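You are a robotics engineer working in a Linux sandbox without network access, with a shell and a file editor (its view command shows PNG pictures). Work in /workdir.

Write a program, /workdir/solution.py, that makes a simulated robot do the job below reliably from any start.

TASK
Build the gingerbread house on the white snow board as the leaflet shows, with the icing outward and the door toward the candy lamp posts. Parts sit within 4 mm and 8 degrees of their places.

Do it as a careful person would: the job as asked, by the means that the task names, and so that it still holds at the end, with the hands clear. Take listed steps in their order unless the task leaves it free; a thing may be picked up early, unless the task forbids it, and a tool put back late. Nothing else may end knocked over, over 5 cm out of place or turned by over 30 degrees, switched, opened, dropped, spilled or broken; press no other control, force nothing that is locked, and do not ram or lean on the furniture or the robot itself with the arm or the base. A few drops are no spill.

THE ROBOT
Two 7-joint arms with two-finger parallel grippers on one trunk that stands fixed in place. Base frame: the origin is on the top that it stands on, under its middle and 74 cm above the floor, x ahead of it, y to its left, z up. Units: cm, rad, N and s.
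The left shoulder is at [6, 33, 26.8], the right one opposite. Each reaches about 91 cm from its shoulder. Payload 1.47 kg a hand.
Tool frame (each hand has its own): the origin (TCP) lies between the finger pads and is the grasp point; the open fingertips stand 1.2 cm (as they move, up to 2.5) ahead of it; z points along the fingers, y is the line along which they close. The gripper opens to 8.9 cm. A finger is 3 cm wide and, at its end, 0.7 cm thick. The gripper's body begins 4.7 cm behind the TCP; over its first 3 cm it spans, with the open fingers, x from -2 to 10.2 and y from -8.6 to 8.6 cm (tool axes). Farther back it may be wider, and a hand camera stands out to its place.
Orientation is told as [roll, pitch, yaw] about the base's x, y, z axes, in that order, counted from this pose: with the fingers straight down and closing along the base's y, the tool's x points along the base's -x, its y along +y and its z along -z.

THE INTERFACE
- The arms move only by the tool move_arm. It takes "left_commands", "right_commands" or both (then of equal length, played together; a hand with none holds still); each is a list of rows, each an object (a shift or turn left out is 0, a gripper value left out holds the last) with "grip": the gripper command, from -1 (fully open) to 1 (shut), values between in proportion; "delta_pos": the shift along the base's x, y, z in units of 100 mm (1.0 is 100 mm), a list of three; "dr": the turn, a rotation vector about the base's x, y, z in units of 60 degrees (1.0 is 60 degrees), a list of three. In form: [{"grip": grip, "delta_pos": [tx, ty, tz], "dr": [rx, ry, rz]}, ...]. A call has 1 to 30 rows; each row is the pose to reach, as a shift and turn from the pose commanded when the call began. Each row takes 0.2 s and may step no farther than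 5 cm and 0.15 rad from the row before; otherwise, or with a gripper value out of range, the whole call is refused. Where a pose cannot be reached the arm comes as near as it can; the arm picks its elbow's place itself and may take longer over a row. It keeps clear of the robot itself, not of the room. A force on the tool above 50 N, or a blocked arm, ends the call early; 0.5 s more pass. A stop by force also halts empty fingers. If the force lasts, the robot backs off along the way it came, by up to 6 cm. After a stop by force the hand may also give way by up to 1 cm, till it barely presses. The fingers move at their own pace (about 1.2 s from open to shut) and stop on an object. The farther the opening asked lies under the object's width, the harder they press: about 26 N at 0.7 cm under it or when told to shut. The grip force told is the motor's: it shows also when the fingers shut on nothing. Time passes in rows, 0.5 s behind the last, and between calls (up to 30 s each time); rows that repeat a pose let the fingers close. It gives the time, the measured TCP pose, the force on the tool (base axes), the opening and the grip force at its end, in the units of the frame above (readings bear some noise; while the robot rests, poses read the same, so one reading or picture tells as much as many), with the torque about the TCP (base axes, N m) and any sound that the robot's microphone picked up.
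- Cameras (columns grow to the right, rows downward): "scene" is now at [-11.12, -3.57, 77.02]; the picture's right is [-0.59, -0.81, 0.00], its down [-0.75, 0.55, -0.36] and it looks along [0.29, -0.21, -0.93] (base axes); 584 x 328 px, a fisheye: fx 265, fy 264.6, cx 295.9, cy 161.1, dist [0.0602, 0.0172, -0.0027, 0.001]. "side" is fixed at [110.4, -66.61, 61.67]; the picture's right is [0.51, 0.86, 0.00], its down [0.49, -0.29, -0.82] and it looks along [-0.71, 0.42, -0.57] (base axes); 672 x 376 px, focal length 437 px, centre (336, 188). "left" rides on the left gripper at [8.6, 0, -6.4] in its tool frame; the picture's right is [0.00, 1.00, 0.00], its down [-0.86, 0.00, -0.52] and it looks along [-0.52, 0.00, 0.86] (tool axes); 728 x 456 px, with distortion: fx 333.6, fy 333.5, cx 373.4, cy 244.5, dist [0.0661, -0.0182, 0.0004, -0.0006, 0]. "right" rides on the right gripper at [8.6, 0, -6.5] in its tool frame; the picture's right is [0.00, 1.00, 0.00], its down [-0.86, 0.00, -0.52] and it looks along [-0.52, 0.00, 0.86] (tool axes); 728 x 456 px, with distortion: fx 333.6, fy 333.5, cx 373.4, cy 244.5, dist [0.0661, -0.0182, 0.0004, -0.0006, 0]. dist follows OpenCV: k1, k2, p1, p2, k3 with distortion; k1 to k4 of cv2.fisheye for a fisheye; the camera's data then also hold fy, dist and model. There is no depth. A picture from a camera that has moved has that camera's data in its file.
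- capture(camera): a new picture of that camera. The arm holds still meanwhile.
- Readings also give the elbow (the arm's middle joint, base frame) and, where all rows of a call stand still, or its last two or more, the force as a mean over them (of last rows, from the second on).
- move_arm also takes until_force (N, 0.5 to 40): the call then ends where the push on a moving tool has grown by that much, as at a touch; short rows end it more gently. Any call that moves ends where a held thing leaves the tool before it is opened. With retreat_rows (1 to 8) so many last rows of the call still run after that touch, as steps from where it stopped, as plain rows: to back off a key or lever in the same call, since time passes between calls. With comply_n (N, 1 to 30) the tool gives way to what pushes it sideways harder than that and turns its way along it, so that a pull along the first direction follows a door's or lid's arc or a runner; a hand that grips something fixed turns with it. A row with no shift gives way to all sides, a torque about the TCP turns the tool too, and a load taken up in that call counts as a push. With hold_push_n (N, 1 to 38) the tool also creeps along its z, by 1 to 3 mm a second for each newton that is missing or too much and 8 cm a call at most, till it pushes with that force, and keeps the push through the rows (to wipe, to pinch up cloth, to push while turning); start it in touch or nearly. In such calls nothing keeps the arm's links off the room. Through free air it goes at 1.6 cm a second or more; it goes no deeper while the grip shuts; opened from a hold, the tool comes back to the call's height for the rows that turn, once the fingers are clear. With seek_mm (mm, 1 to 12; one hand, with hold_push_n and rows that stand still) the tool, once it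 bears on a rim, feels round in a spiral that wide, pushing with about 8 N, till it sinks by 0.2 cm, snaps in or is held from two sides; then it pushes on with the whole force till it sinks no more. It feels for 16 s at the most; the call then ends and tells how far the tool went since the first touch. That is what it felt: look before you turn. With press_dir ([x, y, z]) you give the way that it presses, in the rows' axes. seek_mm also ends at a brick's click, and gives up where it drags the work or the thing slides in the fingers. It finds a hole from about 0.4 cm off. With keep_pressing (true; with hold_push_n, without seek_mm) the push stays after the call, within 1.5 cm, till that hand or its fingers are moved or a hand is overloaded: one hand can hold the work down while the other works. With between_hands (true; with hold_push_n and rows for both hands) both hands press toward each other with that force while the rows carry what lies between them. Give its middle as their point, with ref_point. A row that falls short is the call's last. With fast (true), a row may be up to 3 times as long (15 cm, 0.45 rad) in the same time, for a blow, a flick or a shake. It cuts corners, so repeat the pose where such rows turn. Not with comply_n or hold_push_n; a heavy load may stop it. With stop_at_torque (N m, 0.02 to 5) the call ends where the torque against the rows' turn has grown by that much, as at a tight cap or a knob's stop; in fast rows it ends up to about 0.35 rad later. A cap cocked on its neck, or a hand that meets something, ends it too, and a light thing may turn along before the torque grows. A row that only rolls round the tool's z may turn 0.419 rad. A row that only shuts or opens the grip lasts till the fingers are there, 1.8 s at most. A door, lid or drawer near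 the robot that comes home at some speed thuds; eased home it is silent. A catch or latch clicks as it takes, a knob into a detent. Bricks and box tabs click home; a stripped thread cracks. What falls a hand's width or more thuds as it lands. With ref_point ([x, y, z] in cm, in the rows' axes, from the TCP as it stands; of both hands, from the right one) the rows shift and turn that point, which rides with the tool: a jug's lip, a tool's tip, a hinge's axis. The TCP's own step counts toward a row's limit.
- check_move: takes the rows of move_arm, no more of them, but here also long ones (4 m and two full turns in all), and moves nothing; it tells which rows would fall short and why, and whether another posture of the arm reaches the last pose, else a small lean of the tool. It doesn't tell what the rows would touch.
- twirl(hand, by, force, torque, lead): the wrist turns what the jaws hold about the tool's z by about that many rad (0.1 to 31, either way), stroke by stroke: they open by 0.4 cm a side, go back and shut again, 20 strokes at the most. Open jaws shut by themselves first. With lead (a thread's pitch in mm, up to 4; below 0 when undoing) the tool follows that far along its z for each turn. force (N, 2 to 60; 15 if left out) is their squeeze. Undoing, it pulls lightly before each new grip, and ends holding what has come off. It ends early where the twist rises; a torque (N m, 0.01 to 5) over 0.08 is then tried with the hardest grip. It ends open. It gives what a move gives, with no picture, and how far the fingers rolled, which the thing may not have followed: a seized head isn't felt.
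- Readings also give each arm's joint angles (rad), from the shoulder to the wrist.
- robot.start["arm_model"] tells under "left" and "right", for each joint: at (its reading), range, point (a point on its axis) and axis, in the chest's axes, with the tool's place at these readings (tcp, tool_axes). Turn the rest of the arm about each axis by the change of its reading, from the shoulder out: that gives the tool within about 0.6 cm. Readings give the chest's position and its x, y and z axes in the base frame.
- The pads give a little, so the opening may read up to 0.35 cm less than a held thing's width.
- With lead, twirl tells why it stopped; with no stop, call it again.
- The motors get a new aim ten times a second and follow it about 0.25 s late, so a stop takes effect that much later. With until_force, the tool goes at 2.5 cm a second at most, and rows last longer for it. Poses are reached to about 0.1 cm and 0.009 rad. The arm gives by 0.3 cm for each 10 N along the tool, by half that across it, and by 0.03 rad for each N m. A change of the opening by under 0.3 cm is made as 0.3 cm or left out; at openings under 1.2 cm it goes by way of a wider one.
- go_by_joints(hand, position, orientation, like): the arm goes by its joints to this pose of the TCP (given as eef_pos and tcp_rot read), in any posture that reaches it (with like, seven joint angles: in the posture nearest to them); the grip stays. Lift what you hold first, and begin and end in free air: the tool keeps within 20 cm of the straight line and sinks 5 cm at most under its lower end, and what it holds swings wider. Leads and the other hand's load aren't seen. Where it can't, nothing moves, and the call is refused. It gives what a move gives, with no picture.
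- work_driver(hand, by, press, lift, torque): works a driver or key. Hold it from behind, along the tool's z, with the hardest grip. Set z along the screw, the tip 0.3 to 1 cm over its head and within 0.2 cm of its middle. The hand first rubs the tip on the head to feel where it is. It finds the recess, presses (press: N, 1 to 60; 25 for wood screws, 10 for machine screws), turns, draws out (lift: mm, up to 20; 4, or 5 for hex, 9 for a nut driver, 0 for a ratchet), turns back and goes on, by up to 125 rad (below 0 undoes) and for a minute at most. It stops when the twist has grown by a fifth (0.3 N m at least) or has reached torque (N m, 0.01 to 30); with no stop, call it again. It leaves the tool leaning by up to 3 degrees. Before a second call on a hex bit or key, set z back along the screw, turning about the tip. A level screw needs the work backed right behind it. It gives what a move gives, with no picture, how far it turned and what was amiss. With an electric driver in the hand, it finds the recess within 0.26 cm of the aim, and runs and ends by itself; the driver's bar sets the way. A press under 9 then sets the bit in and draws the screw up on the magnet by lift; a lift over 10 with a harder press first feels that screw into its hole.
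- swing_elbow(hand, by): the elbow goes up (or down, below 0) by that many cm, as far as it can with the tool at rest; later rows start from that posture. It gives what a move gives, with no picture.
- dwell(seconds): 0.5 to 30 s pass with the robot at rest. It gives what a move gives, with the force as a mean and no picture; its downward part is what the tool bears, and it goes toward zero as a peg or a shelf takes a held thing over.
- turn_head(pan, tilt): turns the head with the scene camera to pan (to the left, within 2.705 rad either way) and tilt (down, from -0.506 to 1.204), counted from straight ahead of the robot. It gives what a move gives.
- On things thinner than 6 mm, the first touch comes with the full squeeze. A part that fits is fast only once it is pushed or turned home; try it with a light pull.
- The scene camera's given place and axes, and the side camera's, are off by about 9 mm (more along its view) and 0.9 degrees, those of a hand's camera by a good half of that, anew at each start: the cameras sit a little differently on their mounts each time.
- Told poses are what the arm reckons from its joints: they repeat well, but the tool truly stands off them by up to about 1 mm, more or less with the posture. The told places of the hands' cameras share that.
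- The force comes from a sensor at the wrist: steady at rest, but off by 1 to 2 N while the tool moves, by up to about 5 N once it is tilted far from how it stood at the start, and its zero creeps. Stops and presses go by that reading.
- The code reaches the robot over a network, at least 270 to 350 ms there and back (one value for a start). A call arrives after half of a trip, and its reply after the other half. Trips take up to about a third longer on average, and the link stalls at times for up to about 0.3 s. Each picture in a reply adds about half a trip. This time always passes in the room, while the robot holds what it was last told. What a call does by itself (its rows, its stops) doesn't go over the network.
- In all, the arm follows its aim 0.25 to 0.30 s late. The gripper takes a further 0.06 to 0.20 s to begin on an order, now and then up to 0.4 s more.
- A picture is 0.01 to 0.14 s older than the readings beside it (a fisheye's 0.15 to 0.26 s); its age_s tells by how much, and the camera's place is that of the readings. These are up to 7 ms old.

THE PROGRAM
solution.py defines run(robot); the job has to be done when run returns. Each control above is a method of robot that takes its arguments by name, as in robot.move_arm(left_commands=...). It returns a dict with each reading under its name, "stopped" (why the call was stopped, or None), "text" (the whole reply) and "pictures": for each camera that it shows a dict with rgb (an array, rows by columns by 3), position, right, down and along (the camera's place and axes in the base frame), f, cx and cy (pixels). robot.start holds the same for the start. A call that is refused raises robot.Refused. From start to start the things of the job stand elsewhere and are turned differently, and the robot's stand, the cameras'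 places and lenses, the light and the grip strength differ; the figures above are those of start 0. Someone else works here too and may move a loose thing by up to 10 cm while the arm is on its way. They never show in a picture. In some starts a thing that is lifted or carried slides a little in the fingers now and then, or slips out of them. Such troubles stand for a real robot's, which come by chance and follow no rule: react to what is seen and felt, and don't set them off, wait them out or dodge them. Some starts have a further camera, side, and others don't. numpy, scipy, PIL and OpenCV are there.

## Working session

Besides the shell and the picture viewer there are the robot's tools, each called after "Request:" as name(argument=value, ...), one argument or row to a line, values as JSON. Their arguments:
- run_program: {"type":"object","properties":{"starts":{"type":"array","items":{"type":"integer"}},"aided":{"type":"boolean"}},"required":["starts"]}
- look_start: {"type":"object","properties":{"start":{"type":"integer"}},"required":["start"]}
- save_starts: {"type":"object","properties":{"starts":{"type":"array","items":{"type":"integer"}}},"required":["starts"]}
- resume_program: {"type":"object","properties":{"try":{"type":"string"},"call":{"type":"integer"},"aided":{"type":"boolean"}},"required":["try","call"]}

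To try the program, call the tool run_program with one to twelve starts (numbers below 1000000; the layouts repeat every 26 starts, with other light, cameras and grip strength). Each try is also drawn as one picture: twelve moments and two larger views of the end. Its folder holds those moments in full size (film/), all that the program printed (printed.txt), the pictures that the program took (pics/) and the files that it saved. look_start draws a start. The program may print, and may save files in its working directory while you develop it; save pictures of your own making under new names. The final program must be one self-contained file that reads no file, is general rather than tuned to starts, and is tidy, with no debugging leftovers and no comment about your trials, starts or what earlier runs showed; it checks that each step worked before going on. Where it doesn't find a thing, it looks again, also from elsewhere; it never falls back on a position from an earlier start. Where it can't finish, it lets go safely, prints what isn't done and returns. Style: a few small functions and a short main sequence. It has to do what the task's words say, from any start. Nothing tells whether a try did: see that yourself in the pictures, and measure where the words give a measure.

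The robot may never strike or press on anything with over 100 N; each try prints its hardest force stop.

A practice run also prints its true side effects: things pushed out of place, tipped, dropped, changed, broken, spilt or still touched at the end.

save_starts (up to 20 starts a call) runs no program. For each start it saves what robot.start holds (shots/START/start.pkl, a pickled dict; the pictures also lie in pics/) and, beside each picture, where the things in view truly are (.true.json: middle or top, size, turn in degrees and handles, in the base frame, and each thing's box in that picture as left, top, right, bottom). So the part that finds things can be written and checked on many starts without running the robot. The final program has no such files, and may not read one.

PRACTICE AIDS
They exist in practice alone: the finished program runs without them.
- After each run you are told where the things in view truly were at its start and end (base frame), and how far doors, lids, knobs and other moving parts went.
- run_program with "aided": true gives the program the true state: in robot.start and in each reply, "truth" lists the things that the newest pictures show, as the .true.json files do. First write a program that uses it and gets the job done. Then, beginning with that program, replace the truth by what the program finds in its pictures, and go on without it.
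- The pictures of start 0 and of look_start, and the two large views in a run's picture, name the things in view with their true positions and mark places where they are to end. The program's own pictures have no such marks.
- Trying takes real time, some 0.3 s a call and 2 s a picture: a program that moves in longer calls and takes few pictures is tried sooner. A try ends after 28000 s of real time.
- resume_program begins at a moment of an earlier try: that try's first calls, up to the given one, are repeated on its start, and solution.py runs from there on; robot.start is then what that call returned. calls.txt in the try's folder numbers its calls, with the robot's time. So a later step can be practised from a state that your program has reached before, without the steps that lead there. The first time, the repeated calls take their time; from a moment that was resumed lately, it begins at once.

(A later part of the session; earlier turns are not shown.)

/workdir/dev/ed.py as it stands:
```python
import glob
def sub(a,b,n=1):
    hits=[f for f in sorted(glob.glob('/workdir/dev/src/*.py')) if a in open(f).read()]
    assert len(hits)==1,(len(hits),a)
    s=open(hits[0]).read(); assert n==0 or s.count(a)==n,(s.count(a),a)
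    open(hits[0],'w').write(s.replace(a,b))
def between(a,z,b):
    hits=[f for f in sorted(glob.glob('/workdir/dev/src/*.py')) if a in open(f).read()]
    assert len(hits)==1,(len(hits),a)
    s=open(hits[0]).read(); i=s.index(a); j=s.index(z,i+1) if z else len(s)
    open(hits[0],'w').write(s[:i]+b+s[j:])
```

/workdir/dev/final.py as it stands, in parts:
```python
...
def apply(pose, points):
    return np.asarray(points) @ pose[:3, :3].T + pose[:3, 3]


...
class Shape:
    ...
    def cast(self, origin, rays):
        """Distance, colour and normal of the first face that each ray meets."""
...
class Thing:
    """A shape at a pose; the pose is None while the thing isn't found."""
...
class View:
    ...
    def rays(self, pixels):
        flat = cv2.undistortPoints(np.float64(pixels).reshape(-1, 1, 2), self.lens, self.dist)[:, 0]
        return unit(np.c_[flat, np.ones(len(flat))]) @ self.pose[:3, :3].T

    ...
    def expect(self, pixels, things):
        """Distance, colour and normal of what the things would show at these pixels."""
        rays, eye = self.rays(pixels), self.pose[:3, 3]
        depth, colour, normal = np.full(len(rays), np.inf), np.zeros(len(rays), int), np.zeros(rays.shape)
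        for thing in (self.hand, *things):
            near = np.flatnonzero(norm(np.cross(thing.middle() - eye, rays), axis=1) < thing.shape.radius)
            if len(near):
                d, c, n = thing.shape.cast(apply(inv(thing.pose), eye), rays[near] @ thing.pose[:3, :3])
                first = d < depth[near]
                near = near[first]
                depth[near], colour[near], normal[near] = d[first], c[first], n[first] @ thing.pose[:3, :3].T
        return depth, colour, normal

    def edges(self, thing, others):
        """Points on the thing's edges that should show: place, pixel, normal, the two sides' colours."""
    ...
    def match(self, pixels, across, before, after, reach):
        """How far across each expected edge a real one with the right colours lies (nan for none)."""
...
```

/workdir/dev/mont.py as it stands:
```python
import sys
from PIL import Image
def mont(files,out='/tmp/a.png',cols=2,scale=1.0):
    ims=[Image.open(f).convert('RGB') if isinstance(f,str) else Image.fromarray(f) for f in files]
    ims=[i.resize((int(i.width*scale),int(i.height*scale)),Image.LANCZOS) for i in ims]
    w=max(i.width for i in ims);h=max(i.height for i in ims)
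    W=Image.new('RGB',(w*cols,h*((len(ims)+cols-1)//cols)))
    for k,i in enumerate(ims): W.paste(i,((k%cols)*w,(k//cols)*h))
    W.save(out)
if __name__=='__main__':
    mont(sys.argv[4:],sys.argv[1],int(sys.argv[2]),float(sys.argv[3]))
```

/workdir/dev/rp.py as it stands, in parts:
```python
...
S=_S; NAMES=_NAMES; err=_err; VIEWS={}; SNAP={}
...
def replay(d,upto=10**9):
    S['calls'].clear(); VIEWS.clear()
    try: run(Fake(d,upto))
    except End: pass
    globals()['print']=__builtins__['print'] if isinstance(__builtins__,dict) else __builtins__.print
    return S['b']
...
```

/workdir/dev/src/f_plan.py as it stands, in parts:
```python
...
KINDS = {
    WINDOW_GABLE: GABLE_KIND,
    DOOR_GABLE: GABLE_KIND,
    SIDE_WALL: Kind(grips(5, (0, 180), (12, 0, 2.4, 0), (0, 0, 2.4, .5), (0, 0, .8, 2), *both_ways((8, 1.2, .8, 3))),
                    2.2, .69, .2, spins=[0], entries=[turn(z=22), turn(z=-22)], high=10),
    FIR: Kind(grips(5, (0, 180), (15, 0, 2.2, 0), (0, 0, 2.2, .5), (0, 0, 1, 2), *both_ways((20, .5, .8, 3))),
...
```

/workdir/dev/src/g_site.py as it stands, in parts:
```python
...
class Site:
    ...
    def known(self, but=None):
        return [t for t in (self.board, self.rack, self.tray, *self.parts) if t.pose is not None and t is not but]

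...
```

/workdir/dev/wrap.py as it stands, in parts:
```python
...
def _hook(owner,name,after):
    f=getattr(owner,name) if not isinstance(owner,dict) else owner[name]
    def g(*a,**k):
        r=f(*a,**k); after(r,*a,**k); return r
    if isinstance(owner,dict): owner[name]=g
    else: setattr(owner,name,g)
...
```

```bash
cd /workdir/dev; python3 - <<'E'
from ed import *
sub('''                d, c, n = thing.shape.cast(apply(inv(thing.pose), eye), rays[near] @ thing.pose[:3, :3])
''','''                back = inv(thing.pose)
                d, c, n = thing.shape.cast(apply(back, eye), rays[near] @ back[:3, :3].T)
''')
from rp import *
import rp
R=[]
def rec(r,b):
    if b.site.held: R.append((len(S['calls']),r,b.site.held.shape,b.arm.pose,b.arm.width,b.arm.squeeze,b.site.held.pose,[Thing(t.shape,t.pose) for t in b.site.known(b.site.held)],S['truth'],b.grip))
rp._hook(Builder,'look',rec)
for d in ('011_start0','011_start4'):
    R.clear(); b=replay(d); last=-9; cnt={}
    for n,v,sh,P,w,F,pose,O,tr,g in R:
        first=n-last>9; last=n
        if not first: continue
        best=[]
        for s in np.arange(.7,1.06,.02):
            t=Thing(sh,P@np.diag([1,s,1,1])@inv(P)@pose); h,e=fit(t,[v],O,(.001,.1,.001,.3,.001,.5),pivot=P,reaches=(12,6,3))
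            E=v.edges(t,O)
            if E is None: continue
            m=v.match(*E[1:],4); best.append((np.nansum(np.exp(-m**2/2)),s,h,e))
        S['truth']=tr
        print(d,n,NAMES[sh],'w',w,F,'ratio',round(w/KINDS[sh].thickness,2),'best',np.round(max(best),2),err(Thing(sh,pose)))
E
```

```text
window gable: the part doesn't go into its place
left wall: the part doesn't go into its place
left wall: the part doesn't go into its place
right roof: the fingers missed the part
left lamp post: no part for it is within reach
left lamp post: no part for it is within reach
right roof: a part isn't where it was put
right roof: a part isn't where it was put
right roof: a part isn't where it was put
right roof: a part isn't where it was put
Not done: right roof, ridge stick, left lamp post, fir
011_start0 35 window w 0.61 23.3 ratio 0.88 best [57.48  0.92 64.   73.  ] at(52.3 -11.5 11.3) tilt 0 ERR(-0.0 0.1 0.1) ttilt 0
011_start0 119 window w 0.61 14.0 ratio 0.88 best [45.18  1.04 51.   79.  ] at(52.2 -11.6 11.3) tilt 1 ERR(-0.1 0.0 3.3) ttilt 0
011_start0 154 door w 0.65 24.6 ratio 0.94 best [45.6   0.96 51.   71.  ] at(49.4 -23.0 11.2) tilt 0 ERR(0.0 0.0 0.1) ttilt 0
011_start0 206 side w 0.65 14.2 ratio 0.94 best [21.19  0.92 24.   40.  ] at(55.8 -18.4 14.4) tilt 0 ERR(0.1 0.1 1.2) ttilt 1
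011_start0 235 side w 0.61 24.1 ratio 0.88 best [27.55  0.84 31.   40.  ] at(45.7 -16.0 14.4) tilt 0 ERR(-0.0 0.1 -0.0) ttilt 0
011_start0 314 door w 0.61 24.4 ratio 0.88 best [28.79  0.7  34.   84.  ] at(49.4 -22.9 11.1) tilt 0 ERR(0.0 -0.2 -0.7) ttilt 6
011_start0 341 side w 0.61 25.2 ratio 0.88 best [26.84  0.86 30.   39.  ] at(45.7 -16.1 14.4) tilt 0 ERR(-0.1 0.1 -0.0) ttilt 0
011_start0 419 side w 0.61 25.9 ratio 0.88 best [22.37  0.84 25.   41.  ] at(45.7 -16.1 14.4) tilt 0 ERR(0.0 0.2 -0.0) ttilt 0
011_start0 454 door w 0.61 26.1 ratio 0.88 best [35.98  0.88 45.   81.  ] at(49.4 -23.0 11.2) tilt 0 ERR(0.1 0.0 -0.3) ttilt 2
011_start0 483 roof w 1.91 14.8 ratio 0.93 best [31.95  0.94 41.   78.  ] at(46.5 -16.3 14.5) tilt 40 ERR(0.0 0.0 -0.0) ttilt 40
011_start0 542 roof w 1.91 15.5 ratio 0.93 best [ 52.9    0.94  59.   103.  ] at(54.8 -18.3 14.5) tilt 40 ERR(-0.0 -0.0 -0.1) ttilt 40
011_start0 570 stick w 1.08 13.6 ratio 0.9 best [13.35  0.9  14.   34.  ] at(50.8 -17.3 17.3) tilt 0 ERR(0.1 0.2 0.0) ttilt 91
011_start0 597 lamp w 1.55 14.7 ratio 0.97 best [15.75  1.06 19.   45.  ] at(51.1 -28.0 8.4) tilt 0 ERR(-0.0 0.1 -0.0) ttilt 1
011_start0 662 roof w 1.91 15.6 ratio 0.93 best [42.48  0.94 51.   84.  ] at(54.9 -18.2 14.6) tilt 40 ERR(-0.0 0.1 0.0) ttilt 40
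011_start0 723 roof w 1.91 15.3 ratio 0.93 best [ 10.26   0.78  13.   110.  ] at(54.9 -18.3 14.5) tilt 40 ERR(-0.0 0.1 0.0) ttilt 21
011_start0 774 roof w 1.91 15.7 ratio 0.93 best [ 12.14   0.74  13.   106.  ] at(54.8 -18.3 14.5) tilt 40 ERR(-0.1 0.2 0.1) ttilt 20
011_start0 825 roof w 1.91 15.5 ratio 0.93 best [ 14.5    0.96  15.   103.  ] at(54.9 -18.4 14.5) tilt 40 ERR(-0.0 0.0 0.0) ttilt 23
door gable: no part for it is within reach
door gable: no part for it is within reach
door gable: no part for it is within reach
door gable: no part for it is within reach
Not done: door gable, left roof, right roof, ridge stick, right lamp post, left lamp post, fir
011_start4 35 window w 0.6 23.2 ratio 0.87 best [32.25  0.86 37.   47.  ] at(48.7 -14.7 11.2) tilt 0 ERR(0.1 0.1 -0.0) ttilt 0
011_start4 63 door w 0.6 25.8 ratio 0.87 best [31.92  0.84 34.   42.  ] at(49.2 -26.5 11.2) tilt 0 ERR(0.0 -0.1 0.1) ttilt 1
011_start4 90 side w 0.6 26.8 ratio 0.87 best [29.51  0.82 33.   35.  ] at(54.1 -20.4 14.3) tilt 0 ERR(0.0 -0.1 0.0) ttilt 0
011_start4 119 door w 0.55 26.9 ratio 0.8 best [24.02  0.88 26.   42.  ] at(49.2 -26.5 11.2) tilt 0 ERR(0.0 -0.2 -0.2) ttilt 3
011_start4 154 side w 0.6 26.7 ratio 0.87 best [17.11  0.9  18.   23.  ] at(43.8 -20.8 14.3) tilt 0 ERR(-0.1 -0.0 0.0) ttilt 0
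011_start4 184 roof w 1.91 15.3 ratio 0.93 best [ 30.47   0.94  30.   105.  ] at(44.8 -20.7 14.5) tilt 40 ERR(0.1 -0.0 0.0) ttilt 40
011_start4 212 roof w 1.91 15.6 ratio 0.93 best [ 45.93   0.94  49.   103.  ] at(44.8 -20.7 14.5) tilt 40 ERR(0.1 -0.0 -0.1) ttilt 40
011_start4 294 roof w 1.91 14.7 ratio 0.93 best [ 81.26   0.94  91.   104.  ] at(44.8 -20.8 14.6) tilt 40 ERR(-0.0 -0.0 -0.1) ttilt 40
```

```bash
cd /workdir/dev && wc -l src/*.py && cat src/a_geometry.py src/b_models.py src/c_vision.py
```

```text
  112 src/a_geometry.py
   78 src/b_models.py
  137 src/c_vision.py
   99 src/d_search.py
  123 src/e_arm.py
  116 src/f_plan.py
  111 src/g_site.py
  188 src/h_build.py
  964 total
"""Builds the gingerbread house with the right arm, guided by its hand camera.

Every thing is a union of coloured convex solids. These models are fitted to the edges in the
pictures, and they tell where the hand has room. Poses are 4 x 4 matrices; units are cm and degrees.
"""
import functools
import heapq
import itertools
from collections import Counter, namedtuple

import cv2
import numpy as np
from numpy.linalg import inv, norm
from scipy import ndimage
from scipy.spatial import ConvexHull

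ANY, WHITE, DARK, GINGER, BLUE, RED, YELLOW, GREEN, GRIPPER = 0, *(1 << n for n in range(8))

# ---------------------------------------------------------------- geometry


def move(x=0., y=0., z=0.):
    pose = np.eye(4)
    pose[:3, 3] = x, y, z
    return pose


def turn(x=0., y=0., z=0.):
    pose = np.eye(4)
    pose[:3, :3] = cv2.Rodrigues(np.radians([x, y, z]))[0]
    return pose


def up(pose, height):
    return move(z=height) @ pose


def rotvec(pose):
    return np.degrees(cv2.Rodrigues(pose[:3, :3])[0].ravel())


def apply(pose, points):
    return np.asarray(points) @ pose[:3, :3].T + pose[:3, 3]


def unit(vectors):
    return vectors / (norm(vectors, axis=-1, keepdims=True) + 1e-12)


def box(xs, ys, zs):
    """Corners of a box; a single number stands for plus and minus that much."""
    return np.array(list(itertools.product(*[s if np.ndim(s) else (-s, s) for s in (xs, ys, zs)])), float)


def bevelled(xs, ys, zs):
    """Corners of a box with bevelled top edges."""
    inward = np.array([.2, -.2])
    return np.vstack([box(xs, ys, (zs[0], zs[1] - .2)), box(xs + inward, ys + inward, zs)])


def plate(half_outline, ys=(-.35, .35), sides=(-1, 1)):
    """Corners of an upright plate, from its outline (x, z) on one side of the middle."""
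    return np.array([(s * x, y, z) for x, z in half_outline for s in sides for y in ys], float)


def rod(profile, x=0., y=0., facets=12):
    """Corners of an upright round thing, from its profile (radius, z)."""
    angles = (np.arange(facets) + .5) * 2 * np.pi / facets
    return np.array([(x + r * np.cos(a), y + r * np.sin(a), z) for r, z in profile for a in angles])


class Shape:
    """A union of convex solids, each given as (colour, corners)."""

    def __init__(self, *solids):
        planes, edges, marks = [], [], []
        for colour, corners in solids:
            first = len(edges)
            hull = ConvexHull(corners)
            planes.append(np.unique(hull.equations.round(4) + 0., axis=0))
            for i, k in np.argwhere(hull.neighbors > np.arange(len(hull.neighbors))[:, None]):
                normals = hull.equations[[i, hull.neighbors[i, k]], :3]
                if normals[0] @ normals[1] < .999:
                    a, b = corners[np.delete(hull.simplices[i], k)]
                    count = int(1 + 3 * norm(b - a) ** .6)
                    edges += [(a + (b - a) * (j + .5) / count, unit(b - a), *normals) for j in range(count)]
            marks += [(*(.8 * edge[0] + .2 * corners.mean(0)), colour & ~(WHITE | DARK)) for edge in edges[first::4]]
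        self.planes = np.vstack(planes).astype(np.float32)
        self.firsts = np.cumsum([0] + [len(p) for p in planes[:-1]])
        self.colours = np.array([colour for colour, _ in solids])
        self.edges, self.marks = np.array(edges), np.array(marks)
        corners = np.vstack([corners for _, corners in solids])
        self.middle = (corners.min(0) + corners.max(0)) / 2
        self.radius = norm(corners - self.middle, axis=1).max()

    def cast(self, origin, rays):
        """Distance, colour and normal of the first face that each ray meets."""
        slope = self.planes[:, :3] @ rays.T.astype(np.float32) + np.float32(1e-9)
        depth = -(self.planes @ np.float32([*origin, 1]))[:, None] / slope
        front = np.where(slope < 0, depth, -np.inf)
        enter = np.maximum.reduceat(front, self.firsts)
        leave = np.minimum.reduceat(np.where(slope > 0, depth, np.inf), self.firsts)
        enter[(enter > leave) | (enter < 0)] = np.inf
        first = enter.min(0)
        return first, self.colours[enter.argmin(0)], self.planes[(front == first).argmax(0), :3]

    def distance(self, points):
        """About how far each point lies outside the shape (below 0 inside)."""
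        heights = self.planes[:, :3] @ points.T.astype(np.float32) + self.planes[:, 3:]
        return np.maximum.reduceat(heights, self.firsts).min(0)


# ---------------------------------------------------------------- the things

HSV_RANGES = {  # hue in degrees, saturation and value from 0 to 1
    WHITE: ((0, 360), (0, .25), (.33, 1)),
    DARK: ((0, 360), (0, 1), (0, .36)),
    GINGER: ((6, 27), (.3, 1), (.04, 1)),
    BLUE: ((190, 230), (.25, 1), (.08, 1)),
    RED: ((-25, 7), (.25, 1), (.12, 1)),
    YELLOW: ((38, 65), (.58, 1), (.25, 1)),
    GREEN: ((85, 175), (.22, 1), (.08, 1)),
}
FACE = (-.4, 0)  # icing lies on a wall's -y side
GABLE = [(GINGER, box(5.48, .345, (0, 3.95))), (GINGER, plate([(5.48, 3.95), (7.09, 5.29), (.3, 11)]))] + [
    (GINGER, plate([(7.09, 5.29), (7.72, 6.06), (7.24, 6.47), (6.58, 5.69)], sides=[s])) for s in (-1, 1)]
WINDOW_GABLE = Shape(*GABLE, (YELLOW | WHITE, box(1.8, FACE, (3.2, 6.9))))
DOOR_GABLE = Shape(*GABLE, (RED | WHITE, plate([(1.6, .6), (1.6, 4.7), (1.15, 5.65), (0, 6.15)], FACE)))
SIDE_WALL = Shape((GINGER, box(4.98, .345, (0, 6.28))),
                  *[(YELLOW | WHITE, box((s, s * 3.6), FACE, (2.25, 5))) for s in (-1, 1)])
TIERS = np.array([[(2.6, 1.6), (1.25, 3.3)], [(2, 3.3), (.9, 4.9)], [(1.4, 4.9), (.2, 6.5)]])
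FIR = Shape((GINGER, box(.97, .345, (0, 1.6))), (GINGER, plate([(.2, 6.5), (0, 6.8)])),
            *[(GINGER, plate(tier)) for tier in TIERS],
            *[(GREEN, plate(tier - (.2, 0), (-.37, .37))) for tier in TIERS])
ROOF = Shape((GINGER, box(4.14, 6.79, (0, .68))), (RED, rod([(1.04, .6), (1.01, 2), (.6, 2.45)])),
             *[(YELLOW, rod([(.46, .65), (.3, .9)], 0, y, 8)) for y in (-4.2, 4.2)])
STICK = Shape((RED | WHITE, apply(turn(x=90), rod([(.61, -6.48), (.61, 6.48)]))))
LAMP = Shape((GREEN | WHITE | DARK, rod([(.48, 0), (.48, 4.05)])),
             (YELLOW, rod([(.81, 4.05), (.81, 5.05), (.35, 5.5)])))
SOCKETS, SLOT = [(2.8, -7.8), (-2.8, -7.8)], (8, -7.2)
BOARD = Shape(
    (WHITE, bevelled((-11.48, 11.48), (-10.48, 10.48), (.85, 1.26))), (ANY, box(11.48, 10.48, (0, .85))),
    (DARK, box(5.53, (-3.33, 8.33), (1.2, 2.24))), (WHITE, bevelled((-4.75, 4.75), (-2.54, 7.54), (1.2, 2.5))),
    *[(WHITE, bevelled(xs, (-4.1, 9.1), (1.2, 2.44))) for xs in ((-6.35, -5.53), (5.53, 6.35))],
    *[(WHITE, bevelled((-6.35, 6.35), ys, (1.2, 2.44))) for ys in ((-4.1, -3.33), (8.33, 9.1))],
    *[(GINGER, rod([(.59, 1.1), (.59, 1.28)], *at)) for at in ((0, -5.4), (.2, -7.1), (-.2, -8.8))],
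    *[(WHITE, rod([(1.1, 1.2), (1.1, 2.34)], *at)) for at in SOCKETS],
    *[(DARK, rod([(.53, 2), (.53, 2.35)], *at)) for at in SOCKETS],
    (WHITE, box(1.8, 1.15, (1.2, 2.24)) + (*SLOT, 0)), (DARK, box(1.01, .38, (2, 2.25)) + (*SLOT, 0)))
RACK_SLOTS = (11.2, 5.6, 0, -5.6, -11.2)
RACK = Shape((ANY, box(8.5, 13.75, (0, .99))), (BLUE, box(7.9, 13.15, (.5, 1))),
             *[(ANY, box(4 if y > -9 else 1.6, (y + s * .5, y + s), (.9, 2.33)))
               for y in RACK_SLOTS for s in (-1, 1)],
             *[(ANY, rod([(1.15, .9), (1.15, 2.25)], x, -11.8, 8)) for x in (-6.6, 6.6)])
TRAY = Shape((ANY, box(8.5, 14.25, (0, .99))), (BLUE, box(7.9, 13.65, (.5, 1))),
             *[(ANY, box((x - .4, x + .4), (-12.7, -9.7), (.9, 2.05))) for x in (-4, 4)])
FIXTURES = Shape((ANY, box((-20, 120), 80, (-10, 0))), (ANY, rod([(5.5, 0), (5.5, 70)])),  # table, mast, arm's foot
                 (ANY, rod([(6.3, 0), (6.3, 1.3)], 6, -33)), (ANY, rod([(5, 0), (5, 30)], 6, -33)))
TIP = 2.5  # nearly shut fingertips stand this far ahead of the TCP


@functools.cache
def gripper(width, with_camera=True):
    """The hand in its tool frame, opened to this width."""
    gap, tip = width / 2, np.sqrt(30.25 - (width / 2 - .9) ** 2) - 3
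    solids = [np.vstack([box(2.2, 5.2, (-4.7, -6)), box(3.6, 4.8, (-15, -16))]), box(3.7, 3.7, (-16, -30))]
    for s in (-1, 1):
        solids += [box(1.5, (s * gap, s * (gap + .65)), (tip - 1, tip)),
                   box(1.5, (s * gap, s * (gap + 1.3)), (tip - 7, tip - 1)),
                   np.array([(x, s * (gap + y), tip - z) for x in (-.6, .6)
                             for y, z in ((1.3, 4.1), (5.1, 6.3), (4.6, 8), (1.3, 6))])]
    return Shape(*[(GRIPPER, corners) for corners in solids + with_camera * [box((2, 10.8), 1.3, (-6.4, -9.7))]])


class Thing:
    """A shape at a pose; the pose is None while the thing isn't found."""

    def __init__(self, shape, pose=None):
        self.shape, self.pose = shape, pose

    def middle(self):
        return apply(self.pose, self.shape.middle)

    def gap(self, other):
        """About how much room there is between the two things."""
        apart = norm(self.middle() - other.middle()) - self.shape.radius - other.shape.radius
        return apart if apart > 3 else min(b.shape.distance(apply(inv(b.pose) @ a.pose, a.shape.edges[:, 0])).min()
                                           for a, b in ((self, other), (other, self)))


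# ---------------------------------------------------------------- vision

SIDE = 2.5  # the colours of an edge are read this many pixels to either side of it


def colour_classes(rgb):
    hue, saturation, value = cv2.split(cv2.cvtColor(rgb, cv2.COLOR_RGB2HSV))
    classes = np.zeros(hue.shape, np.uint8)
    for colour, (h, s, v) in HSV_RANGES.items():
        classes[((hue - h[0]) % 360 <= h[1] - h[0]) & (s[0] <= saturation) & (saturation <= s[1])
                & (v[0] <= value) & (value <= v[1])] |= colour
    return classes


class View:
    """A picture of the hand camera; mount is that camera's offset from its told place."""

    def __init__(self, picture, hand, mount):
        self.rgb = cv2.GaussianBlur(np.float32(picture["rgb"] / 255), (0, 0), .7)
        self.classes = colour_classes(self.rgb)
        self.lens = np.array([[picture["f"], 0, picture["cx"]], [0, picture["fy"], picture["cy"]], [0, 0, 1]])
        self.dist = np.array(picture["dist"], float)
        axes = np.transpose([picture["right"], picture["down"], picture["along"]])
        self.told = move(*picture["position"]) @ turn(*rotvec(axes))
        self.pose, self.hand = self.told @ mount, hand

    def project(self, points, pose=None):
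        x, y, z = apply(inv(self.pose if pose is None else pose), points).T
        z = np.maximum(z, .4 * np.hypot(x, y) + 1e-6)
        x, y, (k1, k2, p1, p2) = x / z, y / z, self.dist[:4]
        r = x * x + y * y
        gain = 1 + k1 * r + k2 * r * r + 2 * p1 * y + 2 * p2 * x
        return np.transpose([x * gain + p2 * r, y * gain + p1 * r]) * self.lens.diagonal()[:2] + self.lens[:2, 2]

    def rays(self, pixels):
        flat = cv2.undistortPoints(np.float64(pixels).reshape(-1, 1, 2), self.lens, self.dist)[:, 0]
        return unit(np.c_[flat, np.ones(len(flat))]) @ self.pose[:3, :3].T

    def shows(self, pixels, margin=5):
        return ((pixels > margin) & (pixels < np.array(self.classes.shape[::-1]) - 1 - margin)).all(-1)

    def classes_at(self, points):
        """The colour classes seen at these points, 0 outside the picture."""
        pixels = self.project(points).round().astype(int)
        shown = self.shows(pixels)
        return self.classes[pixels[:, 1] * shown, pixels[:, 0] * shown] * shown, shown

    def expect(self, pixels, things):
        """Distance, colour and normal of what the things would show at these pixels."""
        rays, eye = self.rays(pixels), self.pose[:3, 3]
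        depth, colour, normal = np.full(len(rays), np.inf), np.zeros(len(rays), int), np.zeros(rays.shape)
        for thing in (self.hand, *things):
            near = np.flatnonzero(norm(np.cross(thing.middle() - eye, rays), axis=1) < thing.shape.radius)
            if len(near):
                back = inv(thing.pose)
                d, c, n = thing.shape.cast(apply(back, eye), rays[near] @ back[:3, :3].T)
                first = d < depth[near]
                near = near[first]
                depth[near], colour[near], normal[near] = d[first], c[first], n[first] @ thing.pose[:3, :3].T
        return depth, colour, normal

    def edges(self, thing, others):
        """Points on the thing's edges that should show: place, pixel, normal, the two sides' colours."""
        eye, edges = self.pose[:3, 3], thing.shape.edges
        facing = np.einsum("nkj,nj->nk", edges[:, 2:], apply(inv(thing.pose), eye) - edges[:, 0]) > 0
        sharp = (edges[:, 2] * edges[:, 3]).sum(1) < .6
        edges = edges[(facing.sum(1) == 1) | (facing.all(1) & sharp)]
        edges = edges[self.shows(self.project(apply(thing.pose, edges[:, 0])))]
        if not len(edges):
            return None
        points = apply(thing.pose, edges[:, 0])
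        pixels = self.project(points)
        across = unit(self.project(apply(thing.pose, edges[:, 0] + .01 * edges[:, 1])) - pixels)[:, ::-1] * (1, -1)
        probes = np.vstack([pixels - SIDE * across, pixels + SIDE * across, pixels])
        depth, colour, normal = (np.split(a, 3) for a in self.expect(probes, [thing, *others]))
        crease = (colour[0] == GINGER) & ((normal[0] * normal[1]).sum(1) < .8)
        keep = ((colour[0] != colour[1]) | crease) & (depth[2] > norm(points - eye, axis=1) - .03)
        keep &= (colour[0] != GRIPPER) & (colour[1] != GRIPPER)
        return [a[keep] for a in (edges[:, 0], pixels, across, colour[0], colour[1])] if keep.any() else None

    def match(self, pixels, across, before, after, reach):
        """How far across each expected edge a real one with the right colours lies (nan for none)."""
        steps = np.arange(-reach - 1., reach + 2)

        def sample(image, shift, how):
            at = np.float32(pixels[:, None] + across[:, None] * (steps + shift)[:, None])
            return cv2.remap(image, at, None, how, borderMode=cv2.BORDER_REPLICATE)

        def fits(shift, own, other):
            seen = sample(self.classes, shift, cv2.INTER_NEAREST)
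            return np.where(own[:, None] == ANY, seen & other[:, None] == 0, seen & own[:, None] > 0)

        contrast = norm(sample(self.rgb, .7, cv2.INTER_LINEAR) - sample(self.rgb, -.7, cv2.INTER_LINEAR), axis=2)
        left, mid, right = contrast[:, :-2], contrast[:, 1:-1], contrast[:, 2:]
        good = (mid > left) & (mid >= right) & (mid > .025)
        good &= (fits(-SIDE, before, after) & fits(SIDE, after, before))[:, 1:-1]
        offsets = steps[1:-1] + (right - left) / np.maximum(4 * mid - 2 * left - 2 * right, 1e-6)
        merit = np.where(good, np.minimum(mid, .15) / (1 + (2 * offsets / reach) ** 2), 0)
        return np.where(good.any(1), offsets[np.arange(len(pixels)), merit.argmax(1)], np.nan)


def nudge(x):
    return move(*x[:3]) @ turn(*x[3:6])


def fit(thing, views, others, spread, reaches=(12, 9, 5, 3), pivot=None, mount_spread=(0,) * 6):
    """Moves the thing until its edges lie on the pictures'; gives how many do, and of how many.

    spread tells how far it may be off along and about its own axes, mount_spread the same for the camera.
    """
    spread = np.array([*spread, *mount_spread], float)
    free, total = np.diag(spread)[spread > 0], 0
    pivot = move(*thing.shape.middle) if pivot is None else inv(thing.pose) @ pivot
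    for reach in reaches:
        found = [(view, edges) for view in views if (edges := view.edges(thing, others))]
        if not found:
            return 0, 0
        misses = np.concatenate([view.match(*edges[1:], reach) for view, edges in found])

        def shifts(x):
            pose = thing.pose @ pivot @ nudge(x) @ inv(pivot)
            return np.concatenate([((view.project(apply(pose, e[0]), view.pose @ nudge(x[6:])) - e[1]) * e[2]).sum(1)
                                   for view, e in found])

        ok = ~np.isnan(misses)
        slopes, misses = np.transpose([shifts(x * 1e-3) * 1e3 for x in free])[ok], misses[ok]
        step = np.zeros(len(free))
        for scale in np.geomspace(reach, max(reach / 6, .6), 6):
            weighted = slopes.T / (1 + ((misses - slopes @ step) / scale) ** 2) ** 2 / (2 * scale) ** 2
            step = np.linalg.solve(weighted @ slopes + np.eye(len(free)), weighted @ misses - total)
        total, x = total + step, step @ free
        thing.pose = thing.pose @ pivot @ nudge(x) @ inv(pivot)
        for view in views if any(mount_spread) else ():
            view.pose = view.pose @ nudge(x[6:])
    return int((abs(misses - slopes @ step) < 1.5).sum()), len(ok)
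```

```bash
cd /workdir/dev && cat src/d_search.py src/e_arm.py
```

```text
# ---------------------------------------------------------------- searching

LEVEL, UPRIGHT, LOOSE = (1, 1, 0, 0, 0, 3), (.5, .3, .1, 3, 1, 2), (.5, .5, .3, 8, 8, 8)


def best_fit(thing, seeds, views, others, spread, least=0., **options):
    """Fits the thing from each seed and keeps the best pose at which this share of its edges shows, or None."""
    results = [(-np.inf, None)]
    for thing.pose in seeds:
        hits, expected = fit(thing, views, others, spread, **options)
        if hits >= least * (expected + 10) and all(norm(thing.middle() - other.middle()) > 1 for other in others):
            results.append((hits - expected / 4, thing.pose))
    thing.pose = max(results, key=lambda result: result[0])[1]
    return thing.pose is not None


def patches(views, colour, least):
    """Outlines (x, y) of the large flat areas that have the colour in over this share of the views."""
    cell, corner = .25, np.array([0, -50])
    grid = np.stack([*np.meshgrid(np.arange(400), np.arange(280)), np.full((280, 400), 1.1 / cell)], -1)
    votes = counts = 0
    for view in views:
        classes, shown = view.classes_at(grid.reshape(-1, 3) * cell + (*corner, 0))
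        votes, counts = votes + (classes & colour > 0), counts + (shown & (classes & (DARK | colour) != DARK))
    mask = np.uint8(votes > least * counts).reshape(grid.shape[:2])
    for step, size in ((cv2.MORPH_OPEN, 2), (cv2.MORPH_CLOSE, 7), (cv2.MORPH_OPEN, 7 if least else 2)):
        mask = cv2.morphologyEx(mask, step, np.ones((size, size), np.uint8))
    outlines = [cv2.convexHull(c) for c in cv2.findContours(mask, cv2.RETR_EXTERNAL, cv2.CHAIN_APPROX_NONE)[0]]
    return [np.float32(o[:, 0] * cell + corner) for o in outlines if cv2.contourArea(o) * cell ** 2 > 150]


def flat_seeds(shape, views):
    """Poses of the board, rack or tray that fit a patch of its colour."""
    size = np.ptp(shape.edges[:, 0, :2], axis=0)
    for outline in patches(views, *((WHITE, .6) if shape is BOARD else (BLUE, 0))):
        middle, sides, angle = cv2.minAreaRect(outline)
        for quarter in range(4):
            if abs(np.roll(sides, quarter) - size).max() < 5:
                yield move(*middle) @ turn(z=angle + 90 * quarter)


def sightings(view, colour, radius, bridge, known):
    """Eye, ray and likely range of each blob of the colour that no known thing explains."""
    mask = cv2.morphologyEx(view.classes & colour, cv2.MORPH_CLOSE, np.ones((bridge, bridge), np.uint8))
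    count, labels, _, centres = cv2.connectedComponentsWithStats(mask)
    sizes = ndimage.maximum(cv2.distanceTransform(mask, cv2.DIST_L2, 3), labels, range(count))
    new = (view.expect(centres, known)[1] & colour == 0) & (sizes > 3)
    return [(view.pose[:3, 3], ray, view.lens[0, 0] * radius / size)
            for ray, size in zip(view.rays(centres)[new], sizes[new])]


def meetings(lines):
    """The places where lines of sight meet each other, the best attested first, or else come down to the table."""
    points = []
    for (a, u, range_a), (b, v, range_b) in itertools.combinations(lines, 2):
        s, t = np.linalg.lstsq(np.c_[u, -v], b - a, rcond=None)[0]
        point, miss = (a + s * u + b + t * v) / 2, norm(a + s * u - b - t * v)
        if miss < .6 and u @ v < .99 and 0 < point[2] < 16 and .55 < s / range_a < 1.4 and .55 < t / range_b < 1.4:
            points.append(point)
    points, places = np.array(points), []
    while len(points) and len(places) < 12:
        near = norm(points[:, None] - points, axis=2) < 1
        group = near[near.sum(1).argmax()]
        places.append(np.median(points[group], axis=0))
        points = points[~group]
    for eye, ray, likely in lines:
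        t = (1.8 - eye[2]) / ray[2]
        if .55 < t / likely < 1.4 and len(places) < 30 and all(norm(eye + t * ray - p) > 1 for p in places):
            places.append(eye + t * ray)
    return places


def loose_seeds(shape, views, known):
    """For each blob like a roof's knob, the stick or a lamp's head, the poses whose colours agree best."""
    colour, radius, bridge, height, leans, spins = {
        ROOF: (RED, 1, 3, 1.6, (0, 15, 40), range(0, 180, 12)),
        STICK: (RED, .75, 13, 0, (0, 25, 55), range(0, 180, 8)),
        LAMP: (YELLOW, .8, 3, 4.7, (0, 30, 60, 73, 86), [0])}[shape]
    turns = np.array([turn(z=way) @ turn(y=lean) @ turn(z=spin) @ move(z=-height) for lean in leans for spin in spins
                      for way in range(0, 360 if lean else 1, 10 if shape is LAMP else 45)])
    points = np.einsum("tij,nj->tni", turns[:, :3, :3], shape.marks[:, :3]) + turns[:, None, :3, 3]
    for place in meetings([line for view in views for line in sightings(view, colour, radius, bridge, known)]):
        seen = [view.classes_at((points + place).reshape(-1, 3))[0].reshape(len(turns), -1) for view in views]
        agree = (np.array(seen) & shape.marks[:, 3].astype(int) > 0).mean((0, 2))
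        agree -= np.maximum(0, -(points + place)[..., 2].min(1))
        yield from (move(*place) @ turns[i] for i in {agree.argmax(), agree[:len(spins)].argmax()})


def icing_votes(wall, views, others):
    """How many more points of the wall's door or windows look iced than plain."""
    votes, points = 0, apply(wall.pose, wall.shape.marks[:, :3])
    for view in views:
        classes, shown = view.classes_at(points)
        expected = view.expect(view.project(points), [wall, *others])[1]
        iced = classes[shown & np.isin(expected, (YELLOW | WHITE, RED | WHITE))] & GINGER == 0
        votes += iced.sum() - (~iced).sum()
    return votes


# ---------------------------------------------------------------- the arm

SHOULDER = np.array([6, -33, 26.8])


class Setback(Exception):
    """Something didn't go as planned; the step has to begin anew."""


def pointing(yaw, pitch=0.):
    """The tool pointing down, its camera facing along yaw, the fingers tipped that way by pitch."""
    return turn(z=yaw) @ turn(y=180 - pitch)


def wrist(pose):
    return apply(pose, (0, 0, -24.7)) - SHOULDER


def spare_reach(pose):
    """How much farther in or out the arm could hold the tool like this."""
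    along = wrist(pose) @ pose[:3, 2]
    span = np.hypot(along, np.sqrt(abs(norm(wrist(pose)) ** 2 - along ** 2)) - 7.6)
    return min(span - 14, 64.3 - span)


def attitude(pose):
    """The tool's lean (a rotation vector), the arm's bearing, and the wrist's twist against that (0 to 360)."""
    lean = unit(np.array([pose[1, 2], -pose[0, 2]])) * np.degrees(np.arccos(min(1, -pose[2, 2])))
    level = turn(*-lean) @ pose
    bearing, yaw = np.degrees(np.arctan2([wrist(pose)[1], -level[1, 0]], [wrist(pose)[0], -level[0, 0]]))
    return lean, bearing, (yaw - bearing) % 360


def path(poses, step=4., angle=7.):
    """Small steps through the poses, turning the way round that spares the wrist its stop."""
    ends = [np.array([*pose[:3, 3], *lean, bearing + twist])
            for pose, (lean, bearing, twist) in zip(poses, map(attitude, poses))]
    return [move(*c[:3]) @ turn(*c[3:5]) @ pointing(c[5]) for a, b in zip(ends, ends[1:])
            for c in np.linspace(a, b, int(2 + max(norm((b - a)[:3]) / step, norm((b - a)[3:]) / angle)))[1:]]


HOME = move(45, -25, 32) @ pointing(90)


def reachable(pose):
    """The pose, drawn toward home as far as the arm's reach asks."""
    for _ in range(20):
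        if spare_reach(pose) < .3:
            pose = move(*unit(HOME[:2, 3] - pose[:2, 3])) @ pose
    return pose


class Arm:
    """The right arm: pose is where its tool was measured, aim where it was last sent."""

    def __init__(self, robot):
        self.robot = robot
        self.read(robot.start)

    def read(self, reply, aim=None):
        roll, pitch, yaw = np.degrees(reply["right_tcp_rot"])
        self.pose = move(*reply["right_eef_pos"]) @ turn(z=yaw) @ turn(y=pitch) @ turn(x=roll) @ pointing(0)
        self.width, self.squeeze = reply["right_grip_width"], reply["right_finger_force"]
        self.joints = reply["right_joint angles"]
        if aim is None:
            self.aim = self.pose
        else:
            error = inv(aim) @ self.pose
            self.aim = aim @ move(*.3 * error[:3, 3]) @ turn(*.3 * rotvec(error))

    def rows(self, poses):
        rows, turned = [], np.zeros(3)
        for pose in poses:
            short = rotvec(pose @ inv(self.aim))
            turned = min((short, short - 360 * unit(short)), key=lambda way: norm(way - turned))
            rows.append({"delta_pos": ((pose - self.aim)[:3, 3] / 10).tolist(), "dr": (turned / 60).tolist()})
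        return rows

    def follow(self, poses, **options):
        """Moves through these poses; False where something stopped the arm."""
        for first in range(0, len(poses), 20):
            part = poses[first:first + 20]
            reply = self.robot.move_arm(right_commands=self.rows(part), **options)
            arrived = not reply["stopped"] and norm(reply["right_eef_pos"] - part[-1][:3, 3]) < .5
            self.read(reply, part[-1] if arrived else None)
            if not arrived:
                return False
        return True

    def glide(self, *poses, step=4.):
        if not self.follow(path([self.aim, *poses], step)):
            raise Setback("the arm stopped on its way")

    def feel(self, pose, step=.15, force=4):
        """Moves slowly to the pose, but not against a resistance; gives the distance that is left."""
        for _ in range(3):
            before = self.pose[:3, 3]
            arrived = self.follow(path([self.aim, pose], step, step * 10), until_force=force)
            if arrived or norm(self.pose[:3, 3] - before) < .2:
                break
        return norm((self.pose - pose)[:3, 3])

    def can_follow(self, *poses):
        steps = path([self.aim, *poses], 40, 45)[:30]
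        return "short" not in self.robot.check_move(right_commands=self.rows(steps))["text"]

    def open_to(self, width):
        self.read(self.robot.move_arm(right_commands=[{"grip": 1 - width / 4.45}]), self.aim)

    def unwind(self):
        """Takes the home pose with the elbow straight up."""
        self.read(self.robot.go_by_joints(hand="right", position=HOME[:3, 3].tolist(), orientation=[0, 0, np.pi / 2],
                                          like=[.2, 0, 0, 1.8, 0, 1.2, 1.77]))

    def get_ready(self):
        """Parks the left arm out of the way and brings the right one home."""
        start = np.array(self.robot.start["left_eef_pos"])
        places = [*np.linspace(start, (*start[:2], 42), 9), *np.linspace((*start[:2], 42), (30, 30, 42), 18)]
        self.robot.move_arm(left_commands=[{"delta_pos": ((place - start) / 10).tolist()} for place in places])
        self.follow([up(self.aim, height) for height in np.linspace(0, 36 - self.aim[2, 3], 8)])
        self.unwind()
```

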